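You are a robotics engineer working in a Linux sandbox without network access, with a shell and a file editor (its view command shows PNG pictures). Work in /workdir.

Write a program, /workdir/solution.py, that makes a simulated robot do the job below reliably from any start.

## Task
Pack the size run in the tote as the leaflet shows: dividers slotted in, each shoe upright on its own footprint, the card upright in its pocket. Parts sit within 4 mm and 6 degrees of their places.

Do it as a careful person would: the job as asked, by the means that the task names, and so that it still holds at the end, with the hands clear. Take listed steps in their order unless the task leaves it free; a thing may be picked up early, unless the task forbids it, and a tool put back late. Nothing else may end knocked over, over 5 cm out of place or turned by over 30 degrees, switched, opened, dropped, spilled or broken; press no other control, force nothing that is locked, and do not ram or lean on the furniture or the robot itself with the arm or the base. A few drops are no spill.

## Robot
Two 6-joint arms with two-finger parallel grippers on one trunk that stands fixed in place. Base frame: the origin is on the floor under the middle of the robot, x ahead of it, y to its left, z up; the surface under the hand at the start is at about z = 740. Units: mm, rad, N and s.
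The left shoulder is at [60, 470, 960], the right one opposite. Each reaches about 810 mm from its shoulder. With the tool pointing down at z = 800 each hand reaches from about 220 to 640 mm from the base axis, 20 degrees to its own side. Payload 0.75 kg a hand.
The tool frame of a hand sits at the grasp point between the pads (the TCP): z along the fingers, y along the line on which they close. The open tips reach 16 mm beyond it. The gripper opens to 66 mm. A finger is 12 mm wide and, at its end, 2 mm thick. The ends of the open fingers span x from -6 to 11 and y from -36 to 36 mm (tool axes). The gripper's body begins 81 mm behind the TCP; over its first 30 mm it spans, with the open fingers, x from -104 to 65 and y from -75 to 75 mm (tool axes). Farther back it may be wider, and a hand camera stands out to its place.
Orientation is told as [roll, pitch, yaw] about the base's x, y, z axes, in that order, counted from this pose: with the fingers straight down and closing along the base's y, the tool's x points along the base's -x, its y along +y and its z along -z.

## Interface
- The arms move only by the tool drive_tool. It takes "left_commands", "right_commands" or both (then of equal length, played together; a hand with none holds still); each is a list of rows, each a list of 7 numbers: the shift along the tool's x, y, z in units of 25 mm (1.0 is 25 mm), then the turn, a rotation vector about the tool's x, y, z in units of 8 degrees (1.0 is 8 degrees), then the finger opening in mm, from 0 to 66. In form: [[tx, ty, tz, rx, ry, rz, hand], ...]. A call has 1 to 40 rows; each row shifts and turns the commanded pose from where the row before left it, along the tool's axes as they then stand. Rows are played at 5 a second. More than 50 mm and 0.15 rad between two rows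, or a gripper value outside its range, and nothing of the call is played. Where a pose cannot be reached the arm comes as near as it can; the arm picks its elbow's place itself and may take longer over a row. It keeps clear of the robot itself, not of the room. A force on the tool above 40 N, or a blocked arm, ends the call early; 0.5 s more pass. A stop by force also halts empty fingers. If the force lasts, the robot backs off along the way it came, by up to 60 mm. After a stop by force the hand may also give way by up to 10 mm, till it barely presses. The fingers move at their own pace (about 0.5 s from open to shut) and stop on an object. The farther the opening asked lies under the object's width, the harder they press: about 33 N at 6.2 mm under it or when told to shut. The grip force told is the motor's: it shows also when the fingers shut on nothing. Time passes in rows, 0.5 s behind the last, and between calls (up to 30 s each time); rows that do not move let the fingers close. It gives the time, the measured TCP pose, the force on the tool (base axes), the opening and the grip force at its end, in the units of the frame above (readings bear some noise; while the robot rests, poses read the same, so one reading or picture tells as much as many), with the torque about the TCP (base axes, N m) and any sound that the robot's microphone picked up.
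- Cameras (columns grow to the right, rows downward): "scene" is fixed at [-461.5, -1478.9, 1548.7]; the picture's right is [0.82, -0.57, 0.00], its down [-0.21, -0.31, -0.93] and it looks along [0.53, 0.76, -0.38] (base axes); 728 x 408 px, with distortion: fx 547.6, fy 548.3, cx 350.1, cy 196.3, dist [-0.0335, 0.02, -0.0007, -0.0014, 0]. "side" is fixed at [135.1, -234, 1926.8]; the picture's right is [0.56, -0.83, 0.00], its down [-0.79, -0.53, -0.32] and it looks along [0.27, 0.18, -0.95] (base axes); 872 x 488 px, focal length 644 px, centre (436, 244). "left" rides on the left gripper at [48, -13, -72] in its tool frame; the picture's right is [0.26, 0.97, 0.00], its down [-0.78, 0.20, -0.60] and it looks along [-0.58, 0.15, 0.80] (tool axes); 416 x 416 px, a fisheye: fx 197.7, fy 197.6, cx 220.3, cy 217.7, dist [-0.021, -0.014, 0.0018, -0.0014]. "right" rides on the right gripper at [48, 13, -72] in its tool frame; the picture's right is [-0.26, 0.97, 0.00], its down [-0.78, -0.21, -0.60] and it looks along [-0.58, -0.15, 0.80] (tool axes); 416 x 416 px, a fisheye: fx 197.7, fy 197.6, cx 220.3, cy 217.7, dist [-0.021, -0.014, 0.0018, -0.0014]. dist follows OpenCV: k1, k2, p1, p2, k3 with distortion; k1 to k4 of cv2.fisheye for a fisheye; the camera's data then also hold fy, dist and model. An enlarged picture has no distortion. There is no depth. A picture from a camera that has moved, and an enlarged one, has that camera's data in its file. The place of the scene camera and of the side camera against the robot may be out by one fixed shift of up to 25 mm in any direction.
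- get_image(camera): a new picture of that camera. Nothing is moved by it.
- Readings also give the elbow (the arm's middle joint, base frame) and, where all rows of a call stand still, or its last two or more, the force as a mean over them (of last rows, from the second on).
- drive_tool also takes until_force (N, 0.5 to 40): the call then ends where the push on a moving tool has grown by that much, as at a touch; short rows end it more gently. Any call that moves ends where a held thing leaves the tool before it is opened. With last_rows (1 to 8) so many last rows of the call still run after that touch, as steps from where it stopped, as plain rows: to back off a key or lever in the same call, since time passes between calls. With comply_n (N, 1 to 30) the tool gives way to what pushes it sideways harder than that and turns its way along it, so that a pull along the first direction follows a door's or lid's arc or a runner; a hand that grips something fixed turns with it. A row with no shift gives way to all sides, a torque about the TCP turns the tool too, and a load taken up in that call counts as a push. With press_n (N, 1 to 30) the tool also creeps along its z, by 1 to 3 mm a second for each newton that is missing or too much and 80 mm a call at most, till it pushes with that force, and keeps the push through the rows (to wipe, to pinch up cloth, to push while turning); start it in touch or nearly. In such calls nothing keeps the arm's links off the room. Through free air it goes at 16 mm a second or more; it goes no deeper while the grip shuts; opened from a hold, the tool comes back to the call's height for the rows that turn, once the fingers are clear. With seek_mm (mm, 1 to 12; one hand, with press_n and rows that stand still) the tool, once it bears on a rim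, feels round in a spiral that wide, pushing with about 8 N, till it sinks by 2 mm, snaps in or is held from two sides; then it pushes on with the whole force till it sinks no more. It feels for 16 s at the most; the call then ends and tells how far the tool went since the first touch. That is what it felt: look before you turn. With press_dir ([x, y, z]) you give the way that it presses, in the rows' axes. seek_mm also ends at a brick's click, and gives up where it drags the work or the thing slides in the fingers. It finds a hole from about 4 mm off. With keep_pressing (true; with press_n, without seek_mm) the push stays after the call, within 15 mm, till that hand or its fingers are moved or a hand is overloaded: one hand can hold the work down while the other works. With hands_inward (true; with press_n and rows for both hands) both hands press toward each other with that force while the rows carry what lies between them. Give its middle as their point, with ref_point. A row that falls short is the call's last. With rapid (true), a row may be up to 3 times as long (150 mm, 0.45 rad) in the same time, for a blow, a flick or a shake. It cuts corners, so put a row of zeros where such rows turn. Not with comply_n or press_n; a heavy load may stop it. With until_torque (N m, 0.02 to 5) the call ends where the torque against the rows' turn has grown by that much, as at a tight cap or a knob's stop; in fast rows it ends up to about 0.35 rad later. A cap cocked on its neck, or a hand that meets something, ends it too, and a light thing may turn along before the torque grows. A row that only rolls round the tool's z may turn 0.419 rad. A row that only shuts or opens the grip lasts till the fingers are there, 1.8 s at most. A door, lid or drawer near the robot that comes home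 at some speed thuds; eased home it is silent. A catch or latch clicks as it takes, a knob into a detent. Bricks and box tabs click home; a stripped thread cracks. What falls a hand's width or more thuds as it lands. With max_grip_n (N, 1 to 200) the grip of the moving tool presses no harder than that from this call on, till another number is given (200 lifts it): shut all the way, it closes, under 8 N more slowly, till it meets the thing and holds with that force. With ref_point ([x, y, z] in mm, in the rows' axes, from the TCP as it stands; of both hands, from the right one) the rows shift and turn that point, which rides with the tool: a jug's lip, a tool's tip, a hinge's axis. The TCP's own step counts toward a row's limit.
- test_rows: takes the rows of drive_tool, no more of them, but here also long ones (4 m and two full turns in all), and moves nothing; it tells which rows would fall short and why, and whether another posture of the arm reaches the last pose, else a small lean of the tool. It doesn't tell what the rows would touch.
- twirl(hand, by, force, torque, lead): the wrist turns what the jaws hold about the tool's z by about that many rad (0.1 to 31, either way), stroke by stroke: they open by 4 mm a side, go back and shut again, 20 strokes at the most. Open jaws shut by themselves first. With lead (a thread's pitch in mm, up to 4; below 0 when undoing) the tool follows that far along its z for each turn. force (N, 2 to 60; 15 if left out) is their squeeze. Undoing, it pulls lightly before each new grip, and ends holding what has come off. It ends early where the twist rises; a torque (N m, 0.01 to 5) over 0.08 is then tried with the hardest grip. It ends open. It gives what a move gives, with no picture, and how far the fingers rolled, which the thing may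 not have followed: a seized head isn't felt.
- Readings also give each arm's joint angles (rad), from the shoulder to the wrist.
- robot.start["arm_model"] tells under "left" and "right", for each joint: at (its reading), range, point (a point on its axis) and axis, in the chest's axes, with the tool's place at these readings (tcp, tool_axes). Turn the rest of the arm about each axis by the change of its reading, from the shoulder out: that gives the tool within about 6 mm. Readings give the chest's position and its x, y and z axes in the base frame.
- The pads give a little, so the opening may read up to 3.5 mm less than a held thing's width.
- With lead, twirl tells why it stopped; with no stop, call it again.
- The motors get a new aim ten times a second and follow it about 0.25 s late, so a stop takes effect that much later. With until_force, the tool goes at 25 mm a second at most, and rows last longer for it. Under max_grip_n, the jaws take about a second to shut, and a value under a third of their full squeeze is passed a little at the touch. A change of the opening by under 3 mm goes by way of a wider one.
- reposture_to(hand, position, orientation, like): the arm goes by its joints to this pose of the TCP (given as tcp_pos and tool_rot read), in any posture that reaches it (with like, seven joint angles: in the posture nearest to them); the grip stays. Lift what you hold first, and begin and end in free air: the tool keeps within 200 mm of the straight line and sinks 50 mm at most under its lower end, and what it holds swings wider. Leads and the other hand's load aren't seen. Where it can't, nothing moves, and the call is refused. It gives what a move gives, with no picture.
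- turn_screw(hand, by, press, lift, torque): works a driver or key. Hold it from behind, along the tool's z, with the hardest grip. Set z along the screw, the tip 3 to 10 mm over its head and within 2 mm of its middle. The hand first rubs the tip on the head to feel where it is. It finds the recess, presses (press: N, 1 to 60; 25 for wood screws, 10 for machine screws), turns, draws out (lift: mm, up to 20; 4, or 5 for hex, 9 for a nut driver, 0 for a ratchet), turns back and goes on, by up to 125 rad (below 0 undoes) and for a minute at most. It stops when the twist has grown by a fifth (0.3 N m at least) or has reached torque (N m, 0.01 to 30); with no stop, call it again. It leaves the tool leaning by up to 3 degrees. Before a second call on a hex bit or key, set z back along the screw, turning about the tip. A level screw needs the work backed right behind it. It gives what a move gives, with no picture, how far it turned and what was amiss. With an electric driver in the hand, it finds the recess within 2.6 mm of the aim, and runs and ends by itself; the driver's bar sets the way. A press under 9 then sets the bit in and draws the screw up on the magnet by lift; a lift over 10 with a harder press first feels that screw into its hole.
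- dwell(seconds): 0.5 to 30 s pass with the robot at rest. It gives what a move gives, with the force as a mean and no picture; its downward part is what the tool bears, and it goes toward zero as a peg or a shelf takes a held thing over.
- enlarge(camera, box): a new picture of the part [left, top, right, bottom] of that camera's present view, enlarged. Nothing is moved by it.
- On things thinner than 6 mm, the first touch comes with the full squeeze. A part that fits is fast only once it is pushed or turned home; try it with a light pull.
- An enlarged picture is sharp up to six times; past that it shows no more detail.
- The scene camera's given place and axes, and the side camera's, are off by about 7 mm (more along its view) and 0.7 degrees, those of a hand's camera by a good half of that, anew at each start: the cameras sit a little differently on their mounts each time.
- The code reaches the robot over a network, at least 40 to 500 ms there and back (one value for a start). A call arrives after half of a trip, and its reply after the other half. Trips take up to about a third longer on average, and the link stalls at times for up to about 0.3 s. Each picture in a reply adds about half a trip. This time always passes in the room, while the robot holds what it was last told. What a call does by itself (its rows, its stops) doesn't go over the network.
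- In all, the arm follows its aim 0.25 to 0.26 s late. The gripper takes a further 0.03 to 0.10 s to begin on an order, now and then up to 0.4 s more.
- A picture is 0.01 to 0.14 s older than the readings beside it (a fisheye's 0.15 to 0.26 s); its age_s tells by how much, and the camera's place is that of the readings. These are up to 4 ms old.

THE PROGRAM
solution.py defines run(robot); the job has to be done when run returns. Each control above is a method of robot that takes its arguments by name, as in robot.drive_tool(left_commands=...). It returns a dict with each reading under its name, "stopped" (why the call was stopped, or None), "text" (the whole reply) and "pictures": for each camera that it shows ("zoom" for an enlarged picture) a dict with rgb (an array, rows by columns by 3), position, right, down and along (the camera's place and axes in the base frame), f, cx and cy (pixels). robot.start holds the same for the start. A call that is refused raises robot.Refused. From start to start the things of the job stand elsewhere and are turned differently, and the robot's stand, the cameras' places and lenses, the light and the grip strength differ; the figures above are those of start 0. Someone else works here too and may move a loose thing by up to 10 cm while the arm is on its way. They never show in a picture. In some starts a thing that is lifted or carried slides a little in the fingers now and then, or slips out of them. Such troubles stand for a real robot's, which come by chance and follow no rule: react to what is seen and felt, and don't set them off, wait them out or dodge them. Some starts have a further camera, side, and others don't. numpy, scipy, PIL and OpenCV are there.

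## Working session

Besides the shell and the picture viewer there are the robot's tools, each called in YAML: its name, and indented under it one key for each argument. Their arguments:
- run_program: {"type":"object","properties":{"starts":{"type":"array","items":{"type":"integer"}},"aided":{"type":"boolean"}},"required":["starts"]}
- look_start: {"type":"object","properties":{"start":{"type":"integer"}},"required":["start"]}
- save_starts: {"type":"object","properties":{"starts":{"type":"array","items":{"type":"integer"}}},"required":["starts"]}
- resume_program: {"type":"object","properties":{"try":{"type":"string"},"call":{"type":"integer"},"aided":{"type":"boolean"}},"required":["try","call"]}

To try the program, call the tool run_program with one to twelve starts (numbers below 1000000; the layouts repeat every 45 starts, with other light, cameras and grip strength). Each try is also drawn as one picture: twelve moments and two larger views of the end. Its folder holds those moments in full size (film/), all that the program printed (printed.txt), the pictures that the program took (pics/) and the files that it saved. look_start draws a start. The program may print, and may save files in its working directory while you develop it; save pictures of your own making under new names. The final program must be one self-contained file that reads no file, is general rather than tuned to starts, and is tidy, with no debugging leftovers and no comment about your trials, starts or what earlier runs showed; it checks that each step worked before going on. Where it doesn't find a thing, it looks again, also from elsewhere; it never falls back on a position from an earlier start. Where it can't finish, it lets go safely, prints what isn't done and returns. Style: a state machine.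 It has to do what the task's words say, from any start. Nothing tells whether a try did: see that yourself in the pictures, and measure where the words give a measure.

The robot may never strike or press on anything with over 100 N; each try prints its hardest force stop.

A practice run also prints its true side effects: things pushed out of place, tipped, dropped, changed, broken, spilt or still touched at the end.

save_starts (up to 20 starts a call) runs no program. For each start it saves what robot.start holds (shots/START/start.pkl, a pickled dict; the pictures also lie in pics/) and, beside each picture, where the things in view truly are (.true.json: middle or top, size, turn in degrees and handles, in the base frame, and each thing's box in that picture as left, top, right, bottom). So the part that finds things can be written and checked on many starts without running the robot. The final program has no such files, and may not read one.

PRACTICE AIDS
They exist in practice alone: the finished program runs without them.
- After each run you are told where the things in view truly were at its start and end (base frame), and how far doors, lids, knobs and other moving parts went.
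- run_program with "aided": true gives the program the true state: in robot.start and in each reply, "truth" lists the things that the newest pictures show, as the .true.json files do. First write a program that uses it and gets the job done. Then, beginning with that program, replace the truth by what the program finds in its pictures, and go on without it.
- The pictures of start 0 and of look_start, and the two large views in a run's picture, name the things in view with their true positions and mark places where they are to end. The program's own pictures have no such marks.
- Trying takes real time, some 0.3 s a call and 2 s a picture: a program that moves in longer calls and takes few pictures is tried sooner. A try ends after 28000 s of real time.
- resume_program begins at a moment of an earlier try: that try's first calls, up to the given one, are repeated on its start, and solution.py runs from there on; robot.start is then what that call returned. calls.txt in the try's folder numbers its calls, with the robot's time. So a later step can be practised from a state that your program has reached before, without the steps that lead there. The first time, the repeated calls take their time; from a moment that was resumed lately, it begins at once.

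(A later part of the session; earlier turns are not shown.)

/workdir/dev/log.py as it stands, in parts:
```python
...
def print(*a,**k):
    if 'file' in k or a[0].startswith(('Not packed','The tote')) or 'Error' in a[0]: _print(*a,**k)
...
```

run_program:
  starts: [20,21,22,23,24,25,26,27,28,29,30,31]

```text
start 20: the program ran to its end; ended at 1423 s after 1029 calls; force stops 0; side effects: none; picture: runs/032_start20/film.png
truly, at the start (base frame, mm): brown divider middle [525.0, 122.0, 776.0], turned 3.0 degrees; brown divider middle [523.0, 158.0, 776.0], turned 3.0 degrees; brown divider middle [521.0, 194.0, 776.0], turned 3.0 degrees; white divider middle [519.0, 230.0, 776.0], turned 3.0 degrees; pink shoe middle [306.0, -457.0, 771.0], turned -86.0 degrees; pink shoe middle [558.0, -317.0, 771.0], turned -86.0 degrees; yellow shoe middle [314.0, 333.0, 773.0], turned 98.0 degrees; yellow shoe middle [494.0, -579.0, 773.0], turned -6.0 degrees; green shoe middle [315.0, -330.0, 775.0], turned -96.0 degrees; green shoe middle [549.0, -439.0, 775.0], turned 87.0 degrees; red shoe middle [317.0, -552.0, 778.0], turned 97.0 degrees; red shoe middle [571.0, 341.0, 777.0], turned -77.0 degrees; size run card middle [273.0, 142.0, 776.0], turned -66.0 degrees; shoe strap middle [307.0, 332.0, 790.0], turned to -0.0 degrees (shut 0.0, open 110.0); card stand middle [272.0, 141.0, 751.0], turned -66.0 degrees; divider stand middle [522.0, 176.0, 752.0], turned -87.0 degrees
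truly, at the end (base frame, mm): brown divider middle [445.0, -183.0, 774.0], turned -180.0 degrees; brown divider middle [445.0, -101.0, 774.0], turned -180.0 degrees; brown divider middle [444.0, -20.0, 774.0], turned 0.0 degrees; white divider middle [444.0, -101.0, 774.0], turned -90.0 degrees; pink shoe middle [358.0, 20.0, 775.0], turned -90.0 degrees; pink shoe middle [358.0, -61.0, 775.0], turned -90.0 degrees; yellow shoe middle [358.0, -141.0, 777.0], turned -90.0 degrees; yellow shoe middle [358.0, -224.0, 777.0], turned -90.0 degrees; green shoe middle [531.0, 21.0, 779.0], turned -90.0 degrees; green shoe middle [530.0, -61.0, 779.0], turned -90.0 degrees; red shoe middle [530.0, -141.0, 781.0], turned -90.0 degrees; red shoe middle [531.0, -223.0, 781.0], turned -89.0 degrees; size run card middle [268.0, -102.0, 800.0], turned 90.0 degrees; shoe strap middle [365.0, -224.0, 794.0], turned to -0.0 degrees (shut 0.0, open 110.0); shoe strap middle [540.0, -223.0, 800.0], turned to -0.0 degrees (shut 0.0, open 110.0); shoe strap middle [365.0, -141.0, 794.0], turned to -0.0 degrees (shut 0.0, open 110.0)
truly, parts that move: shoe strap turns from 0 (shut) to 110 (open) degrees: -0 at the start, -0 to -0 on the way, -0 at the end; shoe strap turns from 0 (shut) to 110 (open) degrees: -0 at the start, -0 to -0 on the way, -0 at the end; shoe strap turns from 0 (shut) to 110 (open) degrees: -0 at the start, -0 to -0 on the way, -0 at the end; shoe strap turns from 0 (shut) to 110 (open) degrees: -0 at the start, -0 to -0 on the way, -0 at the end; shoe strap turns from 0 (shut) to 110 (open) degrees: -0 at the start, -0 to -0 on the way, -0 at the end; shoe strap turns from 0 (shut) to 110 (open) degrees: -0 at the start, -0 to -0 on the way, -0 at the end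; shoe strap turns from 0 (shut) to 110 (open) degrees: -0 at the start, -0 to -0 on the way, -0 at the end; shoe strap turns from 0 (shut) to 110 (open) degrees: -0 at the start, -0 to -0 on the way, -0 at the end
The tote is packed.

start 21: the program ran to its end; ended at 1455 s after 961 calls; force stops 0; side effects: none; picture: runs/032_start21/film.png
truly, at the start (base frame, mm): brown divider middle [633.0, 82.0, 776.0], turned -2.0 degrees; brown divider middle [634.0, 118.0, 776.0], turned -2.0 degrees; brown divider middle [636.0, 154.0, 776.0], turned -2.0 degrees; white divider middle [637.0, 190.0, 776.0], turned -2.0 degrees; pink shoe middle [390.0, -485.0, 771.0], turned -84.0 degrees; pink shoe middle [552.0, -380.0, 771.0], turned 86.0 degrees; yellow shoe middle [393.0, 338.0, 773.0], turned -121.0 degrees; yellow shoe middle [622.0, -642.0, 773.0], turned -164.0 degrees; green shoe middle [387.0, -374.0, 775.0], turned -86.0 degrees; green shoe middle [581.0, -479.0, 775.0], turned 92.0 degrees; red shoe middle [413.0, -576.0, 778.0], turned 84.0 degrees; red shoe middle [637.0, 322.0, 777.0], turned -119.0 degrees; size run card middle [355.0, 181.0, 776.0], turned -122.0 degrees; grooved tote middle [491.0, -150.0, 776.0], turned -90.0 degrees; shoe strap middle [395.0, -373.0, 793.0], turned to -0.0 degrees (shut 0.0, open 110.0); shoe strap middle [493.0, 920.0, 802.0], turned to -0.0 degrees (shut 0.0, open 110.0)
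truly, at the end (base frame, mm): brown divider middle [495.0, -231.0, 774.0], turned 180.0 degrees; brown divider middle [495.0, -151.0, 774.0], turned 180.0 degrees; brown divider middle [494.0, -69.0, 774.0], turned 0.0 degrees; white divider middle [495.0, -150.0, 774.0], turned -90.0 degrees; pink shoe middle [408.0, -29.0, 775.0], turned -90.0 degrees; pink shoe middle [408.0, -109.0, 775.0], turned -90.0 degrees; yellow shoe middle [408.0, -189.0, 777.0], turned -90.0 degrees; yellow shoe middle [409.0, -271.0, 777.0], turned -90.0 degrees; green shoe middle [581.0, -30.0, 779.0], turned -90.0 degrees; green shoe middle [580.0, -111.0, 779.0], turned -89.0 degrees; red shoe middle [581.0, -191.0, 781.0], turned -90.0 degrees; red shoe middle [582.0, -271.0, 781.0], turned -89.0 degrees; size run card middle [319.0, -151.0, 800.0], turned -90.0 degrees; shoe strap middle [416.0, -271.0, 794.0], turned to -0.0 degrees (shut 0.0, open 110.0); shoe strap middle [416.0, -189.0, 794.0], turned to -0.0 degrees (shut 0.0, open 110.0); shoe strap middle [590.0, -272.0, 800.0], turned to -0.0 degrees (shut 0.0, open 110.0)
truly, parts that move: shoe strap turns from 0 (shut) to 110 (open) degrees: -0 at the start, -0 to -0 on the way, -0 at the end; shoe strap turns from 0 (shut) to 110 (open) degrees: -0 at the start, -0 to -0 on the way, -0 at the end; shoe strap turns from 0 (shut) to 110 (open) degrees: -0 at the start, -0 to -0 on the way, -0 at the end; shoe strap turns from 0 (shut) to 110 (open) degrees: -0 at the start, -0 to -0 on the way, -0 at the end; shoe strap turns from 0 (shut) to 110 (open) degrees: -0 at the start, -0 to -0 on the way, -0 at the end; shoe strap turns from 0 (shut) to 110 (open) degrees: -0 at the start, -0 to -0 on the way, -0 at the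 end; shoe strap turns from 0 (shut) to 110 (open) degrees: -0 at the start, -0 to -0 on the way, -0 at the end; shoe strap turns from 0 (shut) to 110 (open) degrees: -0 at the start, -0 to -0 on the way, -0 at the end
The tote is packed.

start 22: the program ran to its end; ended at 2014 s after 1315 calls; force stops 0; side effects: none; picture: runs/032_start22/film.png
truly, at the start (base frame, mm): brown divider middle [596.0, 160.0, 776.0], turned -3.0 degrees; brown divider middle [598.0, 196.0, 776.0], turned -3.0 degrees; brown divider middle [599.0, 232.0, 776.0], turned -3.0 degrees; white divider middle [601.0, 268.0, 776.0], turned -3.0 degrees; pink shoe middle [439.0, -418.0, 771.0], turned -85.0 degrees; pink shoe middle [620.0, -283.0, 771.0], turned -99.0 degrees; yellow shoe middle [399.0, 411.0, 773.0], turned 177.0 degrees; yellow shoe middle [654.0, -490.0, 773.0], turned -73.0 degrees; green shoe middle [419.0, -286.0, 775.0], turned -86.0 degrees; green shoe middle [644.0, -374.0, 775.0], turned 93.0 degrees; red shoe middle [455.0, -552.0, 778.0], turned -56.0 degrees; red shoe middle [594.0, 391.0, 777.0], turned 113.0 degrees; size run card middle [367.0, 196.0, 776.0], turned -92.0 degrees; shoe strap middle [399.0, 404.0, 790.0], turned to -0.0 degrees (shut 0.0, open 110.0); card stand middle [366.0, 196.0, 751.0], turned -92.0 degrees; shoe strap middle [587.0, 388.0, 796.0], turned to -0.0 degrees (shut 0.0, open 110.0)
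truly, at the end (base frame, mm): brown divider middle [544.0, -133.0, 774.0], turned 180.0 degrees; brown divider middle [545.0, -50.0, 774.0], turned 0.0 degrees; brown divider middle [545.0, 30.0, 774.0], turned 0.0 degrees; white divider middle [544.0, -51.0, 774.0], turned -90.0 degrees; pink shoe middle [457.0, 70.0, 775.0], turned -91.0 degrees; pink shoe middle [457.0, -10.0, 775.0], turned -90.0 degrees; yellow shoe middle [457.0, -92.0, 777.0], turned -90.0 degrees; yellow shoe middle [457.0, -173.0, 777.0], turned -90.0 degrees; green shoe middle [632.0, 71.0, 779.0], turned -91.0 degrees; green shoe middle [632.0, -10.0, 779.0], turned -90.0 degrees; red shoe middle [631.0, -91.0, 781.0], turned -90.0 degrees; red shoe middle [628.0, -173.0, 781.0], turned -90.0 degrees; size run card middle [368.0, -50.0, 800.0], turned 90.0 degrees; shoe strap middle [464.0, -173.0, 794.0], turned to -0.0 degrees (shut 0.0, open 110.0); card stand middle [368.0, 196.0, 751.0], turned -92.0 degrees; shoe strap middle [465.0, -92.0, 794.0], turned to -0.0 degrees (shut 0.0, open 110.0)
truly, parts that move: shoe strap turns from 0 (shut) to 110 (open) degrees: -0 at the start, -0 to -0 on the way, -0 at the end; shoe strap turns from 0 (shut) to 110 (open) degrees: -0 at the start, -0 to -0 on the way, -0 at the end; shoe strap turns from 0 (shut) to 110 (open) degrees: -0 at the start, -0 to -0 on the way, -0 at the end; shoe strap turns from 0 (shut) to 110 (open) degrees: -0 at the start, -0 to -0 on the way, -0 at the end; shoe strap turns from 0 (shut) to 110 (open) degrees: -0 at the start, -0 to -0 on the way, -0 at the end; shoe strap turns from 0 (shut) to 110 (open) degrees: -0 at the start, -0 to -0 on the way, -0 at the end; shoe strap turns from 0 (shut) to 110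 (open) degrees: -0 at the start, -0 to -0 on the way, -0 at the end; shoe strap turns from 0 (shut) to 110 (open) degrees: -0 at the start, -0 to -0 on the way, -0 at the end
The tote is packed.

start 23: the program ran to its end; ended at 1382 s after 952 calls; force stops 0; side effects: none; picture: runs/032_start23/film.png
truly, at the start (base frame, mm): brown divider middle [514.0, 76.0, 776.0], turned 3.0 degrees; brown divider middle [512.0, 112.0, 776.0], turned 3.0 degrees; brown divider middle [511.0, 148.0, 776.0], turned 3.0 degrees; white divider middle [509.0, 184.0, 776.0], turned 3.0 degrees; pink shoe middle [333.0, -470.0, 771.0], turned -92.0 degrees; pink shoe middle [519.0, -370.0, 771.0], turned -88.0 degrees; yellow shoe middle [421.0, 313.0, 773.0], turned 170.0 degrees; yellow shoe middle [535.0, -654.0, 773.0], turned -49.0 degrees; green shoe middle [353.0, -382.0, 775.0], turned -90.0 degrees; green shoe middle [512.0, -465.0, 775.0], turned 91.0 degrees; red shoe middle [362.0, -655.0, 778.0], turned 5.0 degrees; red shoe middle [583.0, 331.0, 777.0], turned -31.0 degrees; size run card middle [278.0, 70.0, 776.0], turned -75.0 degrees; grooved tote middle [441.0, -150.0, 776.0], turned -90.0 degrees; shoe strap middle [420.0, 305.0, 790.0], turned to -0.0 degrees (shut 0.0, open 110.0); divider stand middle [511.0, 130.0, 752.0], turned -87.0 degrees
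truly, at the end (base frame, mm): brown divider middle [446.0, -231.0, 774.0], turned 0.0 degrees; brown divider middle [446.0, -150.0, 774.0], turned 180.0 degrees; brown divider middle [446.0, -68.0, 774.0], turned 0.0 degrees; white divider middle [445.0, -149.0, 774.0], turned -90.0 degrees; pink shoe middle [359.0, -28.0, 775.0], turned -90.0 degrees; pink shoe middle [359.0, -108.0, 775.0], turned -90.0 degrees; yellow shoe middle [359.0, -189.0, 777.0], turned -90.0 degrees; yellow shoe middle [359.0, -270.0, 777.0], turned -90.0 degrees; green shoe middle [532.0, -28.0, 779.0], turned -90.0 degrees; green shoe middle [532.0, -110.0, 779.0], turned -90.0 degrees; red shoe middle [532.0, -191.0, 781.0], turned -91.0 degrees; red shoe middle [531.0, -270.0, 781.0], turned -90.0 degrees; size run card middle [269.0, -148.0, 800.0], turned 90.0 degrees; shoe strap middle [366.0, -270.0, 794.0], turned to -0.0 degrees (shut 0.0, open 110.0); shoe strap middle [539.0, -270.0, 800.0], turned to -0.0 degrees (shut 0.0, open 110.0); shoe strap middle [367.0, -188.0, 794.0], turned to -0.0 degrees (shut 0.0, open 110.0)
truly, parts that move: shoe strap turns from 0 (shut) to 110 (open) degrees: -0 at the start, -0 to -0 on the way, -0 at the end; shoe strap turns from 0 (shut) to 110 (open) degrees: -0 at the start, -0 to -0 on the way, -0 at the end; shoe strap turns from 0 (shut) to 110 (open) degrees: -0 at the start, -0 to -0 on the way, -0 at the end; shoe strap turns from 0 (shut) to 110 (open) degrees: -0 at the start, -0 to -0 on the way, -0 at the end; shoe strap turns from 0 (shut) to 110 (open) degrees: -0 at the start, -0 to -0 on the way, -0 at the end; shoe strap turns from 0 (shut) to 110 (open) degrees: -0 at the start, -0 to -0 on the way, -0 at the end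; shoe strap turns from 0 (shut) to 110 (open) degrees: -0 at the start, -0 to -0 on the way, -0 at the end; shoe strap turns from 0 (shut) to 110 (open) degrees: -0 at the start, -0 to -0 on the way, -0 at the end
The tote is packed.

start 24: the program ran to its end; ended at 1877 s after 1131 calls; force stops 0; side effects: none; picture: runs/032_start24/film.png
truly, at the start (base frame, mm): brown divider middle [519.0, 78.0, 776.0], turned 5.0 degrees; brown divider middle [516.0, 114.0, 776.0], turned 5.0 degrees; brown divider middle [513.0, 149.0, 776.0], turned 5.0 degrees; white divider middle [510.0, 185.0, 776.0], turned 5.0 degrees; pink shoe middle [289.0, -457.0, 771.0], turned -93.0 degrees; pink shoe middle [517.0, -375.0, 771.0], turned -98.0 degrees; yellow shoe middle [313.0, 308.0, 773.0], turned -150.0 degrees; yellow shoe middle [448.0, -630.0, 773.0], turned -11.0 degrees; green shoe middle [317.0, -368.0, 775.0], turned -91.0 degrees; green shoe middle [493.0, -488.0, 775.0], turned 98.0 degrees; red shoe middle [286.0, -590.0, 778.0], turned 61.0 degrees; red shoe middle [556.0, 322.0, 777.0], turned -38.0 degrees; size run card middle [235.0, 149.0, 776.0], turned -83.0 degrees; shoe strap middle [317.0, 301.0, 790.0], turned to -0.0 degrees (shut 0.0, open 110.0); card stand middle [234.0, 149.0, 751.0], turned -83.0 degrees; grooved tote middle [391.0, -150.0, 776.0], turned -90.0 degrees
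truly, at the end (base frame, mm): brown divider middle [395.0, -231.0, 774.0], turned 0.0 degrees; brown divider middle [395.0, -150.0, 774.0], turned 180.0 degrees; brown divider middle [394.0, -69.0, 774.0], turned 0.0 degrees; white divider middle [395.0, -150.0, 774.0], turned -90.0 degrees; pink shoe middle [308.0, -27.0, 775.0], turned -90.0 degrees; pink shoe middle [308.0, -109.0, 775.0], turned -90.0 degrees; yellow shoe middle [308.0, -190.0, 777.0], turned -90.0 degrees; yellow shoe middle [308.0, -271.0, 777.0], turned -90.0 degrees; green shoe middle [481.0, -28.0, 779.0], turned -90.0 degrees; green shoe middle [482.0, -111.0, 779.0], turned -90.0 degrees; red shoe middle [479.0, -190.0, 781.0], turned -90.0 degrees; red shoe middle [481.0, -271.0, 781.0], turned -90.0 degrees; size run card middle [219.0, -150.0, 800.0], turned -90.0 degrees; shoe strap middle [315.0, -272.0, 794.0], turned to -0.0 degrees (shut 0.0, open 110.0); shoe strap middle [489.0, -272.0, 800.0], turned to -0.0 degrees (shut 0.0, open 110.0); shoe strap middle [315.0, -190.0, 794.0], turned to -0.0 degrees (shut 0.0, open 110.0)
truly, parts that move: shoe strap turns from 0 (shut) to 110 (open) degrees: -0 at the start, -0 to -0 on the way, -0 at the end; shoe strap turns from 0 (shut) to 110 (open) degrees: -0 at the start, -0 to -0 on the way, -0 at the end; shoe strap turns from 0 (shut) to 110 (open) degrees: -0 at the start, -0 to -0 on the way, -0 at the end; shoe strap turns from 0 (shut) to 110 (open) degrees: -0 at the start, -0 to -0 on the way, -0 at the end; shoe strap turns from 0 (shut) to 110 (open) degrees: -0 at the start, -0 to -0 on the way, -0 at the end; shoe strap turns from 0 (shut) to 110 (open) degrees: -0 at the start, -0 to -0 on the way, -0 at the end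; shoe strap turns from 0 (shut) to 110 (open) degrees: -0 at the start, -0 to -0 on the way, -0 at the end; shoe strap turns from 0 (shut) to 110 (open) degrees: -0 at the start, -0 to -0 on the way, -0 at the end
The tote is packed.

start 25: the program ran to its end; ended at 1523 s after 1110 calls; force stops 0; side effects: none; picture: runs/032_start25/film.png
truly, at the start (base frame, mm): brown divider middle [550.0, 171.0, 776.0], turned 0.0 degrees; brown divider middle [550.0, 207.0, 776.0], turned 0.0 degrees; brown divider middle [550.0, 243.0, 776.0], turned 0.0 degrees; white divider middle [550.0, 279.0, 776.0], turned 0.0 degrees; pink shoe middle [372.0, -351.0, 771.0], turned -93.0 degrees; pink shoe middle [616.0, -280.0, 771.0], turned -78.0 degrees; yellow shoe middle [374.0, 419.0, 773.0], turned 173.0 degrees; yellow shoe middle [603.0, -529.0, 773.0], turned -129.0 degrees; green shoe middle [406.0, -272.0, 775.0], turned -91.0 degrees; green shoe middle [567.0, -389.0, 775.0], turned 90.0 degrees; red shoe middle [427.0, -522.0, 778.0], turned 169.0 degrees; red shoe middle [587.0, 447.0, 777.0], turned 32.0 degrees; size run card middle [324.0, 221.0, 776.0], turned -99.0 degrees; shoe strap middle [426.0, -530.0, 796.0], turned to -0.0 degrees (shut 0.0, open 110.0); card stand middle [323.0, 221.0, 751.0], turned -99.0 degrees; shoe strap middle [373.0, 411.0, 790.0], turned to -0.0 degrees (shut 0.0, open 110.0)
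truly, at the end (base frame, mm): brown divider middle [493.0, -129.0, 774.0], turned 180.0 degrees; brown divider middle [493.0, -48.0, 774.0], turned 0.0 degrees; brown divider middle [494.0, 33.0, 774.0], turned 0.0 degrees; white divider middle [494.0, -48.0, 774.0], turned -90.0 degrees; pink shoe middle [407.0, 73.0, 775.0], turned -90.0 degrees; pink shoe middle [408.0, -9.0, 775.0], turned -90.0 degrees; yellow shoe middle [406.0, -87.0, 777.0], turned -90.0 degrees; yellow shoe middle [407.0, -169.0, 777.0], turned -90.0 degrees; green shoe middle [581.0, 72.0, 779.0], turned -91.0 degrees; green shoe middle [580.0, -9.0, 779.0], turned -90.0 degrees; red shoe middle [580.0, -89.0, 781.0], turned -90.0 degrees; red shoe middle [580.0, -171.0, 781.0], turned -90.0 degrees; size run card middle [317.0, -49.0, 800.0], turned 90.0 degrees; shoe strap middle [414.0, -169.0, 794.0], turned to -0.0 degrees (shut 0.0, open 110.0); card stand middle [323.0, 221.0, 751.0], turned -99.0 degrees; shoe strap middle [588.0, -171.0, 800.0], turned to -0.0 degrees (shut 0.0, open 110.0)
truly, parts that move: shoe strap turns from 0 (shut) to 110 (open) degrees: -0 at the start, -0 to -0 on the way, -0 at the end; shoe strap turns from 0 (shut) to 110 (open) degrees: -0 at the start, -0 to -0 on the way, -0 at the end; shoe strap turns from 0 (shut) to 110 (open) degrees: -0 at the start, -0 to -0 on the way, -0 at the end; shoe strap turns from 0 (shut) to 110 (open) degrees: -0 at the start, -0 to -0 on the way, -0 at the end; shoe strap turns from 0 (shut) to 110 (open) degrees: -0 at the start, -0 to -0 on the way, -0 at the end; shoe strap turns from 0 (shut) to 110 (open) degrees: -0 at the start, -0 to -0 on the way, -0 at the end; shoe strap turns from 0 (shut) to 110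 (open) degrees: -0 at the start, -0 to -0 on the way, -0 at the end; shoe strap turns from 0 (shut) to 110 (open) degrees: -0 at the start, -0 to -0 on the way, -0 at the end
The tote is packed.

start 26: the program ran to its end; ended at 1604 s after 1131 calls; force stops 0; side effects: none; picture: runs/032_start26/film.png
truly, at the start (base frame, mm): brown divider middle [579.0, 121.0, 776.0], turned -4.0 degrees; brown divider middle [581.0, 157.0, 776.0], turned -4.0 degrees; brown divider middle [584.0, 193.0, 776.0], turned -4.0 degrees; white divider middle [586.0, 229.0, 776.0], turned -4.0 degrees; pink shoe middle [371.0, -452.0, 771.0], turned -71.0 degrees; pink shoe middle [582.0, -333.0, 771.0], turned -97.0 degrees; yellow shoe middle [514.0, 416.0, 773.0], turned 93.0 degrees; yellow shoe middle [562.0, -544.0, 773.0], turned -69.0 degrees; green shoe middle [408.0, -326.0, 775.0], turned -99.0 degrees; green shoe middle [578.0, -428.0, 775.0], turned 95.0 degrees; red shoe middle [376.0, -624.0, 778.0], turned -135.0 degrees; red shoe middle [666.0, 386.0, 777.0], turned -163.0 degrees; size run card middle [300.0, 183.0, 776.0], turned -89.0 degrees; shoe strap middle [507.0, 416.0, 790.0], turned to -0.0 degrees (shut 0.0, open 110.0); grooved tote middle [491.0, -100.0, 776.0], turned -90.0 degrees; card stand middle [299.0, 183.0, 751.0], turned -89.0 degrees
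truly, at the end (base frame, mm): brown divider middle [495.0, -180.0, 774.0], turned -180.0 degrees; brown divider middle [495.0, -99.0, 774.0], turned -180.0 degrees; brown divider middle [494.0, -18.0, 774.0], turned 0.0 degrees; white divider middle [495.0, -99.0, 774.0], turned -90.0 degrees; pink shoe middle [408.0, 22.0, 775.0], turned -90.0 degrees; pink shoe middle [408.0, -59.0, 775.0], turned -90.0 degrees; yellow shoe middle [406.0, -140.0, 777.0], turned -90.0 degrees; yellow shoe middle [408.0, -221.0, 777.0], turned -89.0 degrees; green shoe middle [580.0, 23.0, 779.0], turned -89.0 degrees; green shoe middle [580.0, -58.0, 779.0], turned -90.0 degrees; red shoe middle [579.0, -139.0, 781.0], turned -90.0 degrees; red shoe middle [583.0, -220.0, 781.0], turned -89.0 degrees; size run card middle [318.0, -101.0, 800.0], turned -90.0 degrees; shoe strap middle [416.0, -221.0, 794.0], turned to -0.0 degrees (shut 0.0, open 110.0); shoe strap middle [414.0, -140.0, 794.0], turned to -0.0 degrees (shut 0.0, open 110.0); card stand middle [299.0, 184.0, 751.0], turned -89.0 degrees
truly, parts that move: shoe strap turns from 0 (shut) to 110 (open) degrees: -0 at the start, -0 to -0 on the way, -0 at the end; shoe strap turns from 0 (shut) to 110 (open) degrees: -0 at the start, -0 to -0 on the way, -0 at the end; shoe strap turns from 0 (shut) to 110 (open) degrees: -0 at the start, -0 to -0 on the way, -0 at the end; shoe strap turns from 0 (shut) to 110 (open) degrees: -0 at the start, -0 to -0 on the way, -0 at the end; shoe strap turns from 0 (shut) to 110 (open) degrees: -0 at the start, -0 to -0 on the way, -0 at the end; shoe strap turns from 0 (shut) to 110 (open) degrees: -0 at the start, -0 to -0 on the way, -0 at the end; shoe strap turns from 0 (shut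) to 110 (open) degrees: -0 at the start, -0 to -0 on the way, -0 at the end; shoe strap turns from 0 (shut) to 110 (open) degrees: -0 at the start, -0 to -0 on the way, -0 at the end
The tote is packed.

start 27: the program ran to its end; ended at 1649 s after 1152 calls; force stops 0; side effects: none; picture: runs/032_start27/film.png
truly, at the start (base frame, mm): brown divider middle [507.0, 187.0, 776.0], turned 4.0 degrees; brown divider middle [504.0, 223.0, 776.0], turned 4.0 degrees; brown divider middle [502.0, 259.0, 776.0], turned 4.0 degrees; white divider middle [499.0, 295.0, 776.0], turned 4.0 degrees; pink shoe middle [275.0, -401.0, 771.0], turned 78.0 degrees; pink shoe middle [491.0, -294.0, 771.0], turned -102.0 degrees; yellow shoe middle [321.0, 461.0, 773.0], turned -135.0 degrees; yellow shoe middle [495.0, -514.0, 773.0], turned 138.0 degrees; green shoe middle [276.0, -282.0, 775.0], turned -107.0 degrees; green shoe middle [468.0, -391.0, 775.0], turned 92.0 degrees; red shoe middle [304.0, -591.0, 778.0], turned 35.0 degrees; red shoe middle [481.0, 486.0, 777.0], turned -21.0 degrees; size run card middle [239.0, 207.0, 776.0], turned -118.0 degrees; grooved tote middle [391.0, -50.0, 776.0], turned -90.0 degrees; shoe strap middle [485.0, 493.0, 796.0], turned to -0.0 degrees (shut 0.0, open 110.0); shoe strap middle [326.0, 456.0, 790.0], turned to -0.0 degrees (shut 0.0, open 110.0)
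truly, at the end (base frame, mm): brown divider middle [394.0, -130.0, 774.0], turned 180.0 degrees; brown divider middle [394.0, -49.0, 774.0], turned 0.0 degrees; brown divider middle [394.0, 33.0, 774.0], turned 0.0 degrees; white divider middle [393.0, -49.0, 774.0], turned -90.0 degrees; pink shoe middle [307.0, 71.0, 775.0], turned -91.0 degrees; pink shoe middle [308.0, -8.0, 775.0], turned -90.0 degrees; yellow shoe middle [308.0, -88.0, 777.0], turned -90.0 degrees; yellow shoe middle [307.0, -170.0, 777.0], turned -91.0 degrees; green shoe middle [481.0, 72.0, 779.0], turned -90.0 degrees; green shoe middle [480.0, -9.0, 779.0], turned -90.0 degrees; red shoe middle [480.0, -89.0, 781.0], turned -90.0 degrees; red shoe middle [479.0, -171.0, 781.0], turned -91.0 degrees; size run card middle [218.0, -48.0, 800.0], turned 90.0 degrees; shoe strap middle [314.0, -171.0, 794.0], turned to -0.0 degrees (shut 0.0, open 110.0); shoe strap middle [488.0, -171.0, 800.0], turned to -0.0 degrees (shut 0.0, open 110.0); divider stand middle [502.0, 242.0, 752.0], turned -87.0 degrees
truly, parts that move: shoe strap turns from 0 (shut) to 110 (open) degrees: -0 at the start, -0 to -0 on the way, -0 at the end; shoe strap turns from 0 (shut) to 110 (open) degrees: -0 at the start, -0 to -0 on the way, -0 at the end; shoe strap turns from 0 (shut) to 110 (open) degrees: -0 at the start, -0 to -0 on the way, -0 at the end; shoe strap turns from 0 (shut) to 110 (open) degrees: -0 at the start, -0 to -0 on the way, -0 at the end; shoe strap turns from 0 (shut) to 110 (open) degrees: -0 at the start, -0 to -0 on the way, -0 at the end; shoe strap turns from 0 (shut) to 110 (open) degrees: -0 at the start, -0 to -0 on the way, -0 at the end; shoe strap turns from 0 (shut) to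 110 (open) degrees: -0 at the start, -0 to -0 on the way, -0 at the end; shoe strap turns from 0 (shut) to 110 (open) degrees: -0 at the start, -0 to -0 on the way, -0 at the end
The tote is packed.

start 28: the program ran to its end; ended at 1375 s after 944 calls; force stops 0; side effects: none; picture: runs/032_start28/film.png
truly, at the start (base frame, mm): brown divider middle [478.0, 124.0, 776.0], turned -5.0 degrees; brown divider middle [481.0, 160.0, 776.0], turned -5.0 degrees; brown divider middle [485.0, 196.0, 776.0], turned -5.0 degrees; white divider middle [488.0, 232.0, 776.0], turned -5.0 degrees; pink shoe middle [318.0, -456.0, 771.0], turned -121.0 degrees; pink shoe middle [444.0, -330.0, 771.0], turned -88.0 degrees; yellow shoe middle [242.0, 357.0, 773.0], turned -33.0 degrees; yellow shoe middle [470.0, -602.0, 773.0], turned 148.0 degrees; green shoe middle [276.0, -316.0, 775.0], turned -87.0 degrees; green shoe middle [487.0, -421.0, 775.0], turned 81.0 degrees; red shoe middle [301.0, -624.0, 778.0], turned -171.0 degrees; red shoe middle [460.0, 378.0, 777.0], turned -71.0 degrees; size run card middle [227.0, 165.0, 776.0], turned -116.0 degrees; shoe strap middle [246.0, 363.0, 790.0], turned to -0.0 degrees (shut 0.0, open 110.0); shoe strap middle [468.0, 381.0, 796.0], turned to -0.0 degrees (shut 0.0, open 110.0); grooved tote middle [391.0, -100.0, 776.0], turned -90.0 degrees
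truly, at the end (base frame, mm): brown divider middle [393.0, -184.0, 774.0], turned 180.0 degrees; brown divider middle [394.0, -102.0, 774.0], turned 180.0 degrees; brown divider middle [394.0, -22.0, 774.0], turned 0.0 degrees; white divider middle [394.0, -103.0, 774.0], turned -90.0 degrees; pink shoe middle [308.0, 19.0, 775.0], turned -90.0 degrees; pink shoe middle [307.0, -62.0, 775.0], turned -90.0 degrees; yellow shoe middle [308.0, -141.0, 777.0], turned -90.0 degrees; yellow shoe middle [308.0, -223.0, 777.0], turned -90.0 degrees; green shoe middle [481.0, 17.0, 779.0], turned -90.0 degrees; green shoe middle [480.0, -62.0, 779.0], turned -90.0 degrees; red shoe middle [481.0, -143.0, 781.0], turned -90.0 degrees; red shoe middle [480.0, -224.0, 781.0], turned -90.0 degrees; size run card middle [218.0, -103.0, 800.0], turned -90.0 degrees; shoe strap middle [315.0, -223.0, 794.0], turned to -0.0 degrees (shut 0.0, open 110.0); shoe strap middle [489.0, -224.0, 800.0], turned to -0.0 degrees (shut 0.0, open 110.0); shoe strap middle [315.0, -141.0, 794.0], turned to -0.0 degrees (shut 0.0, open 110.0)
truly, parts that move: shoe strap turns from 0 (shut) to 110 (open) degrees: -0 at the start, -0 to -0 on the way, -0 at the end; shoe strap turns from 0 (shut) to 110 (open) degrees: -0 at the start, -0 to -0 on the way, -0 at the end; shoe strap turns from 0 (shut) to 110 (open) degrees: -0 at the start, -0 to -0 on the way, -0 at the end; shoe strap turns from 0 (shut) to 110 (open) degrees: -0 at the start, -0 to -0 on the way, -0 at the end; shoe strap turns from 0 (shut) to 110 (open) degrees: -0 at the start, -0 to -0 on the way, -0 at the end; shoe strap turns from 0 (shut) to 110 (open) degrees: -0 at the start, -0 to -0 on the way, -0 at the end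; shoe strap turns from 0 (shut) to 110 (open) degrees: -0 at the start, -0 to -0 on the way, -0 at the end; shoe strap turns from 0 (shut) to 110 (open) degrees: -0 at the start, -0 to -0 on the way, -0 at the end
The tote is packed.

start 29: the program ran to its end; ended at 1546 s after 1000 calls; force stops 0; side effects: none; picture: runs/032_start29/film.png
truly, at the start (base frame, mm): brown divider middle [575.0, 123.0, 776.0], turned 3.0 degrees; brown divider middle [573.0, 159.0, 776.0], turned 3.0 degrees; brown divider middle [572.0, 195.0, 776.0], turned 3.0 degrees; white divider middle [570.0, 231.0, 776.0], turned 3.0 degrees; pink shoe middle [373.0, -423.0, 771.0], turned -86.0 degrees; pink shoe middle [574.0, -342.0, 771.0], turned -91.0 degrees; yellow shoe middle [354.0, 369.0, 773.0], turned -65.0 degrees; yellow shoe middle [556.0, -551.0, 773.0], turned -41.0 degrees; green shoe middle [312.0, -330.0, 775.0], turned -82.0 degrees; green shoe middle [542.0, -428.0, 775.0], turned 88.0 degrees; red shoe middle [337.0, -581.0, 778.0], turned -133.0 degrees; red shoe middle [511.0, 371.0, 777.0], turned -167.0 degrees; size run card middle [354.0, 204.0, 776.0], turned -86.0 degrees; grooved tote middle [441.0, -100.0, 776.0], turned -90.0 degrees; shoe strap middle [320.0, -329.0, 793.0], turned to -0.0 degrees (shut 0.0, open 110.0); card stand middle [353.0, 204.0, 751.0], turned -86.0 degrees
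truly, at the end (base frame, mm): brown divider middle [446.0, -182.0, 774.0], turned 180.0 degrees; brown divider middle [447.0, -101.0, 774.0], turned 0.0 degrees; brown divider middle [446.0, -19.0, 774.0], turned 0.0 degrees; white divider middle [446.0, -100.0, 774.0], turned -90.0 degrees; pink shoe middle [359.0, 21.0, 775.0], turned -90.0 degrees; pink shoe middle [359.0, -60.0, 775.0], turned -91.0 degrees; yellow shoe middle [359.0, -140.0, 777.0], turned -90.0 degrees; yellow shoe middle [358.0, -222.0, 777.0], turned -90.0 degrees; green shoe middle [533.0, 21.0, 779.0], turned -91.0 degrees; green shoe middle [532.0, -60.0, 779.0], turned -90.0 degrees; red shoe middle [531.0, -141.0, 781.0], turned -90.0 degrees; red shoe middle [534.0, -222.0, 781.0], turned -90.0 degrees; size run card middle [270.0, -100.0, 800.0], turned 90.0 degrees; shoe strap middle [366.0, -222.0, 794.0], turned to -0.0 degrees (shut 0.0, open 110.0); shoe strap middle [542.0, -222.0, 800.0], turned to -0.0 degrees (shut 0.0, open 110.0); shoe strap middle [367.0, -140.0, 794.0], turned to -0.0 degrees (shut 0.0, open 110.0)
truly, parts that move: shoe strap turns from 0 (shut) to 110 (open) degrees: -0 at the start, -0 to -0 on the way, -0 at the end; shoe strap turns from 0 (shut) to 110 (open) degrees: -0 at the start, -0 to -0 on the way, -0 at the end; shoe strap turns from 0 (shut) to 110 (open) degrees: -0 at the start, -0 to -0 on the way, -0 at the end; shoe strap turns from 0 (shut) to 110 (open) degrees: -0 at the start, -0 to -0 on the way, -0 at the end; shoe strap turns from 0 (shut) to 110 (open) degrees: -0 at the start, -0 to -0 on the way, -0 at the end; shoe strap turns from 0 (shut) to 110 (open) degrees: -0 at the start, -0 to -0 on the way, -0 at the end; shoe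 strap turns from 0 (shut) to 110 (open) degrees: -0 at the start, -0 to -0 on the way, -0 at the end; shoe strap turns from 0 (shut) to 110 (open) degrees: -0 at the start, -0 to -0 on the way, -0 at the end
The tote is packed.

start 30: the program ran to its end; ended at 1794 s after 1111 calls; force stops 0; side effects: none; picture: runs/032_start30/film.png
truly, at the start (base frame, mm): brown divider middle [558.0, 160.0, 776.0], turned -2.0 degrees; brown divider middle [559.0, 196.0, 776.0], turned -2.0 degrees; brown divider middle [560.0, 232.0, 776.0], turned -2.0 degrees; white divider middle [561.0, 268.0, 776.0], turned -2.0 degrees; pink shoe middle [432.0, -456.0, 771.0], turned -83.0 degrees; pink shoe middle [595.0, -312.0, 771.0], turned -95.0 degrees; yellow shoe middle [353.0, 416.0, 773.0], turned -151.0 degrees; yellow shoe middle [551.0, -620.0, 773.0], turned -21.0 degrees; green shoe middle [360.0, -344.0, 775.0], turned -90.0 degrees; green shoe middle [609.0, -424.0, 775.0], turned 82.0 degrees; red shoe middle [396.0, -629.0, 778.0], turned 151.0 degrees; red shoe middle [586.0, 392.0, 777.0], turned 72.0 degrees; size run card middle [321.0, 140.0, 776.0], turned -94.0 degrees; grooved tote middle [491.0, -100.0, 776.0], turned -90.0 degrees; shoe strap middle [357.0, 410.0, 790.0], turned to -0.0 degrees (shut 0.0, open 110.0); card stand middle [320.0, 140.0, 751.0], turned -94.0 degrees
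truly, at the end (base frame, mm): brown divider middle [494.0, -181.0, 774.0], turned 180.0 degrees; brown divider middle [493.0, -101.0, 774.0], turned 180.0 degrees; brown divider middle [494.0, -20.0, 774.0], turned 0.0 degrees; white divider middle [494.0, -100.0, 774.0], turned -90.0 degrees; pink shoe middle [407.0, 21.0, 775.0], turned -90.0 degrees; pink shoe middle [408.0, -59.0, 775.0], turned -90.0 degrees; yellow shoe middle [408.0, -141.0, 777.0], turned -90.0 degrees; yellow shoe middle [406.0, -222.0, 777.0], turned -90.0 degrees; green shoe middle [581.0, 22.0, 779.0], turned -90.0 degrees; green shoe middle [580.0, -59.0, 779.0], turned -89.0 degrees; red shoe middle [580.0, -140.0, 781.0], turned -90.0 degrees; red shoe middle [583.0, -223.0, 781.0], turned -90.0 degrees; size run card middle [315.0, -101.0, 800.0], turned 90.0 degrees; shoe strap middle [414.0, -223.0, 794.0], turned to -0.0 degrees (shut 0.0, open 110.0); shoe strap middle [416.0, -141.0, 794.0], turned to -0.0 degrees (shut 0.0, open 110.0); shoe strap middle [591.0, -223.0, 800.0], turned to -0.0 degrees (shut 0.0, open 110.0)
truly, parts that move: shoe strap turns from 0 (shut) to 110 (open) degrees: -0 at the start, -0 to -0 on the way, -0 at the end; shoe strap turns from 0 (shut) to 110 (open) degrees: -0 at the start, -0 to -0 on the way, -0 at the end; shoe strap turns from 0 (shut) to 110 (open) degrees: -0 at the start, -0 to -0 on the way, -0 at the end; shoe strap turns from 0 (shut) to 110 (open) degrees: -0 at the start, -0 to -0 on the way, -0 at the end; shoe strap turns from 0 (shut) to 110 (open) degrees: -0 at the start, -0 to -0 on the way, -0 at the end; shoe strap turns from 0 (shut) to 110 (open) degrees: -0 at the start, -0 to -0 on the way, -0 at the end;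 shoe strap turns from 0 (shut) to 110 (open) degrees: -0 at the start, -0 to -0 on the way, -0 at the end; shoe strap turns from 0 (shut) to 110 (open) degrees: -0 at the start, -0 to -0 on the way, -0 at the end
The tote is packed.

start 31: the program ran to its end; ended at 1533 s after 1155 calls; force stops 0; side effects: none; picture: runs/032_start31/film.png
truly, at the start (base frame, mm): brown divider middle [580.0, 181.0, 776.0], turned 1.0 degrees; brown divider middle [579.0, 217.0, 776.0], turned 1.0 degrees; brown divider middle [579.0, 253.0, 776.0], turned 1.0 degrees; white divider middle [578.0, 289.0, 776.0], turned 1.0 degrees; pink shoe middle [373.0, -417.0, 771.0], turned -93.0 degrees; pink shoe middle [557.0, -308.0, 771.0], turned -102.0 degrees; yellow shoe middle [339.0, 384.0, 773.0], turned 66.0 degrees; yellow shoe middle [592.0, -531.0, 773.0], turned -84.0 degrees; green shoe middle [386.0, -293.0, 775.0], turned -87.0 degrees; green shoe middle [594.0, -410.0, 775.0], turned 82.0 degrees; red shoe middle [358.0, -585.0, 778.0], turned -137.0 degrees; red shoe middle [548.0, 401.0, 777.0], turned -114.0 degrees; size run card middle [339.0, 189.0, 776.0], turned -59.0 degrees; shoe strap middle [555.0, 398.0, 796.0], turned to -0.0 degrees (shut 0.0, open 110.0); shoe strap middle [333.0, 387.0, 790.0], turned to -0.0 degrees (shut 0.0, open 110.0); grooved tote middle [491.0, -50.0, 776.0], turned -90.0 degrees
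truly, at the end (base frame, mm): brown divider middle [492.0, -127.0, 774.0], turned 179.0 degrees; brown divider middle [493.0, -45.0, 774.0], turned -1.0 degrees; brown divider middle [494.0, 35.0, 774.0], turned -1.0 degrees; white divider middle [493.0, -46.0, 774.0], turned -91.0 degrees; pink shoe middle [408.0, 76.0, 775.0], turned -91.0 degrees; pink shoe middle [407.0, -4.0, 775.0], turned -90.0 degrees; yellow shoe middle [407.0, -85.0, 777.0], turned -91.0 degrees; yellow shoe middle [406.0, -167.0, 777.0], turned -91.0 degrees; green shoe middle [582.0, 74.0, 779.0], turned -91.0 degrees; green shoe middle [580.0, -7.0, 779.0], turned -90.0 degrees; red shoe middle [580.0, -86.0, 781.0], turned -91.0 degrees; red shoe middle [579.0, -168.0, 781.0], turned -90.0 degrees; size run card middle [317.0, -45.0, 800.0], turned -91.0 degrees; shoe strap middle [413.0, -167.0, 794.0], turned to -0.0 degrees (shut 0.0, open 110.0); card stand middle [336.0, 189.0, 751.0], turned -59.0 degrees; shoe strap middle [588.0, -169.0, 800.0], turned to -0.0 degrees (shut 0.0, open 110.0)
truly, parts that move: shoe strap turns from 0 (shut) to 110 (open) degrees: -0 at the start, -0 to -0 on the way, -0 at the end; shoe strap turns from 0 (shut) to 110 (open) degrees: -0 at the start, -0 to -0 on the way, -0 at the end; shoe strap turns from 0 (shut) to 110 (open) degrees: -0 at the start, -0 to -0 on the way, -0 at the end; shoe strap turns from 0 (shut) to 110 (open) degrees: -0 at the start, -0 to -0 on the way, -0 at the end; shoe strap turns from 0 (shut) to 110 (open) degrees: -0 at the start, -0 to -0 on the way, -0 at the end; shoe strap turns from 0 (shut) to 110 (open) degrees: -0 at the start, -0 to -0 on the way, -0 at the end; shoe strap turns from 0 (shut) to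 110 (open) degrees: -0 at the start, -0 to -0 on the way, -0 at the end; shoe strap turns from 0 (shut) to 110 (open) degrees: -0 at the start, -0 to -0 on the way, -0 at the end
The tote is packed.
```

```bash
cd /workdir/dev && cat > err.py <<'EOF'
# lines: start, then x y of 3 brown, white, 8 shoes, card
import sys,numpy as np
np.set_printoptions(precision=1,suppress=True,linewidth=200)
P=np.array([(0,-81),(0,0),(0,81),(0,0)]+[(173*(i//4-.5)-.5,81*(1.5-i%4)) for i in range(8)]+[(-177.5,0)])
A=[]
for l in sys.stdin:
    v=list(map(float,l.split())); X=np.array(v[1:27]).reshape(-1,2); a=np.radians(v[27]) if len(v)>27 else 0
    Q=P@np.array([[np.cos(a),np.sin(a)],[-np.sin(a),np.cos(a)]]); E=X-Q-(X-Q)[:4].mean(0); n=np.linalg.norm(E,axis=1); A.append(E)
    print(int(v[0]),n,'max',n.max().round(1))
print(np.mean(A,0).T,np.std(A,0).T,sep='\n')
EOF
python3 err.py <<'EOF'
20 445 -183 445 -101 444 -20 444 -101 358 20 358 -61 358 -141 358 -224 531 21 530 -61 530 -141 531 -223 268 -102
21 495 -231 495 -151 494 -69 495 -150 408 -29 408 -109 408 -189 409 -271 581 -30 580 -111 581 -191 582 -271 319 -151
22 544 -133 545 -50 545 30 544 -51 457 70 457 -10 457 -92 457 -173 632 71 632 -10 631 -91 628 -173 368 -50
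23 446 -231 446 -150 446 -68 445 -149 359 -28 359 -108 359 -189 359 -270 532 -28 532 -110 532 -191 531 -270 269 -148
24 395 -231 395 -150 394 -69 395 -150 308 -27 308 -109 308 -190 308 -271 481 -28 482 -111 479 -190 481 -271 219 -150
25 493 -129 493 -48 494 33 494 -48 407 73 408 -9 406 -87 407 -169 581 72 580 -9 580 -89 580 -171 317 -49
26 495 -180 495 -99 494 -18 495 -99 408 22 408 -59 406 -140 408 -221 580 23 580 -58 579 -139 583 -220 318 -101
27 394 -130 394 -49 394 33 393 -49 307 71 308 -8 308 -88 307 -170 481 72 480 -9 480 -89 479 -171 218 -48
28 393 -184 394 -102 394 -22 394 -103 308 19 307 -62 308 -141 308 -223 481 17 480 -62 481 -143 480 -224 218 -103
29 446 -182 447 -101 446 -19 446 -100 359 21 359 -60 359 -140 358 -222 533 21 532 -60 531 -141 534 -222 270 -100
30 494 -181 493 -101 494 -20 494 -100 407 21 408 -59 408 -141 406 -222 581 22 580 -59 580 -140 583 -223 315 -101
31 492 -127 493 -45 494 35 493 -46 408 76 407 -4 407 -85 406 -167 582 74 580 -7 580 -86 579 -168 317 -45 -0.6
EOF
for d in ../runs/032_*; do echo "## $d" $(grep -E " final .* shoe" $d/log.txt | awk '{printf "%.1f ", 4*$NF}'); grep -E "TROUBLE|Traceback|thud|miss 0\..* False" $d/log.txt | cut -c1-150; done
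```

```text
20 [0.9 0.6 0.6 0.6 0.6 0.6 0.9 1.3 0.9 0.6 0.9 0.6 1.2] max 1.3
21 [0.4 0.8 0.8 0.4 0.4 0.8 1.8 1.5 1.3 1.5 0.4 1.5 1.9] max 1.9
22 [1.1 1.1 0.5 0.5 0.7 0.7 0.7 0.7 1.6 1.6 0.7 2.5 1.4] max 2.5
23 [0.6 0.6 0.6 0.9 0.2 1.  1.  1.  0.2 1.  1.  1.2 1.7] max 1.7
24 [0.2 0.2 0.8 0.2 1.5 0.6 0.6 0.6 0.6 2.  1.8 0.6 1.8] max 2.0
25 [0.5 0.5 0.5 0.5 0.7 2.1 1.6 0.7 2.1 1.6 0.7 1.6 1.4] max 2.1
26 [0.2 0.2 0.8 0.2 0.6 0.6 1.8 0.6 0.9 0.9 1.8 2.3 2.1] max 2.3
27 [0.4 0.4 0.8 0.8 1.8 1.3 1.8 0.4 1.5 0.8 0.4 1.1 1.9] max 1.9
28 [0.8 0.8 0.4 0.4 1.3 0.4 2.6 1.8 2.2 0.4 1.3 0.4 1.8] max 2.6
29 [0.6 0.9 0.6 0.6 0.2 0.2 1.  1.2 0.8 0.2 1.2 1.8 1.3] max 1.8
30 [0.6 0.9 0.6 0.6 0.2 1.6 1.2 0.8 1.6 1.  1.  3.4 1.3] max 3.4
31 [0.3 0.8 0.3 0.2 1.  0.7 1.5 1.4 1.9 1.  1.8 1.3 1.9] max 1.9
[[-0.   0.2 -0.1 -0.1  0.3  0.5  0.3  0.3  0.8  0.2 -0.   0.6  1.1]
 [-0.2  0.   0.1  0.1 -0.2  0.2  0.8  0.1 -0.2 -0.4  0.3 -0.1 -0.2]]
[[0.4 0.4 0.5 0.4 0.4 0.6 0.9 0.8 0.7 0.7 1.  1.5 0.8]
 [0.4 0.5 0.3 0.3 0.7 0.7 0.8 0.7 0.9 0.8 0.6 0.7 1. ]]
## ../runs/032_start20 0.4 0.9 0.2 1.7 1.8 0.9 0.9 0.5
514 726s TROUBLE the left arm was stopped: stopped in row 2 (left hand): the held thing left the tool; the commanded pose is now the measured one  
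911 1261s   miss 0.64 False 
## ../runs/032_start21 1.6 2.3 2.8 1.6 2.4 2.2 1.0 0.4
755 1152s   miss 0.62 False 
## ../runs/032_start22 0.8 1.5 1.4 1.3 0.5 1.5 1.8 3.0
556 838s TROUBLE the left arm was stopped: stopped in row 9 (left hand): the held thing left the tool; the commanded pose is now the measured one  
1144 1771s   miss 0.71 False 
## ../runs/032_start23 0.4 0.9 0.8 0.5 1.3 1.0 1.1 1.4
836 1202s   miss 0.54 False 
## ../runs/032_start24 2.8 0.9 1.5 0.7 3.6 3.9 2.0 0.2 3.0 1.3 1.0 1.6 3.4 3.8 2.0 0.6 2.6 2.2 0.7 1.9 3.6 2.4 2.2 0.4 2.6 2.3 0.6 1.6 3.5 2.5 1.8 0.2
## ../runs/032_start25 1.4 0.8 2.0 1.0 0.6 0.6 0.5 0.5
30 61s TROUBLE the sightings of the tote do not agree  
583 830s TROUBLE the right arm was stopped: stopped in row 9 (right hand): the held thing left the tool; the commanded pose is now the measured one  
## ../runs/032_start26 1.2 0.7 1.9 0.3 0.7 1.1 2.0 1.3
371 553s TROUBLE the cross divider has not gone into its slots  
522 758s   miss 0.72 False 
781 1142s   miss 0.51 False 
## ../runs/032_start27 1.6 0.9 2.2 0.5 4.2 1.2 1.7 2.2 1.3 1.1 2.0 0.6 1.7 1.3 1.8 2.8
742 1035s   miss 0.56 False 
758 1058s TROUBLE the right arm was stopped: stopped in row 9 (right hand): the held thing left the tool; the commanded pose is now the measured one  
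## ../runs/032_start28 0.8 1.0 2.5 0.6 1.5 0.7 0.6 0.9
## ../runs/032_start29 1.0 1.0 2.0 2.5 0.6 0.8 1.5 1.3
616 967s TROUBLE the left green shoe is not where it was  
## ../runs/032_start30 1.0 1.4 1.2 0.6 1.8 1.2 2.2 2.2
747 1237s   miss 0.69 False 
## ../runs/032_start31 0.9 0.9 0.7 0.6 1.2 0.5 1.5 0.5
766 1047s   miss 0.58 False 
1030 1372s   miss 0.73 False 
```

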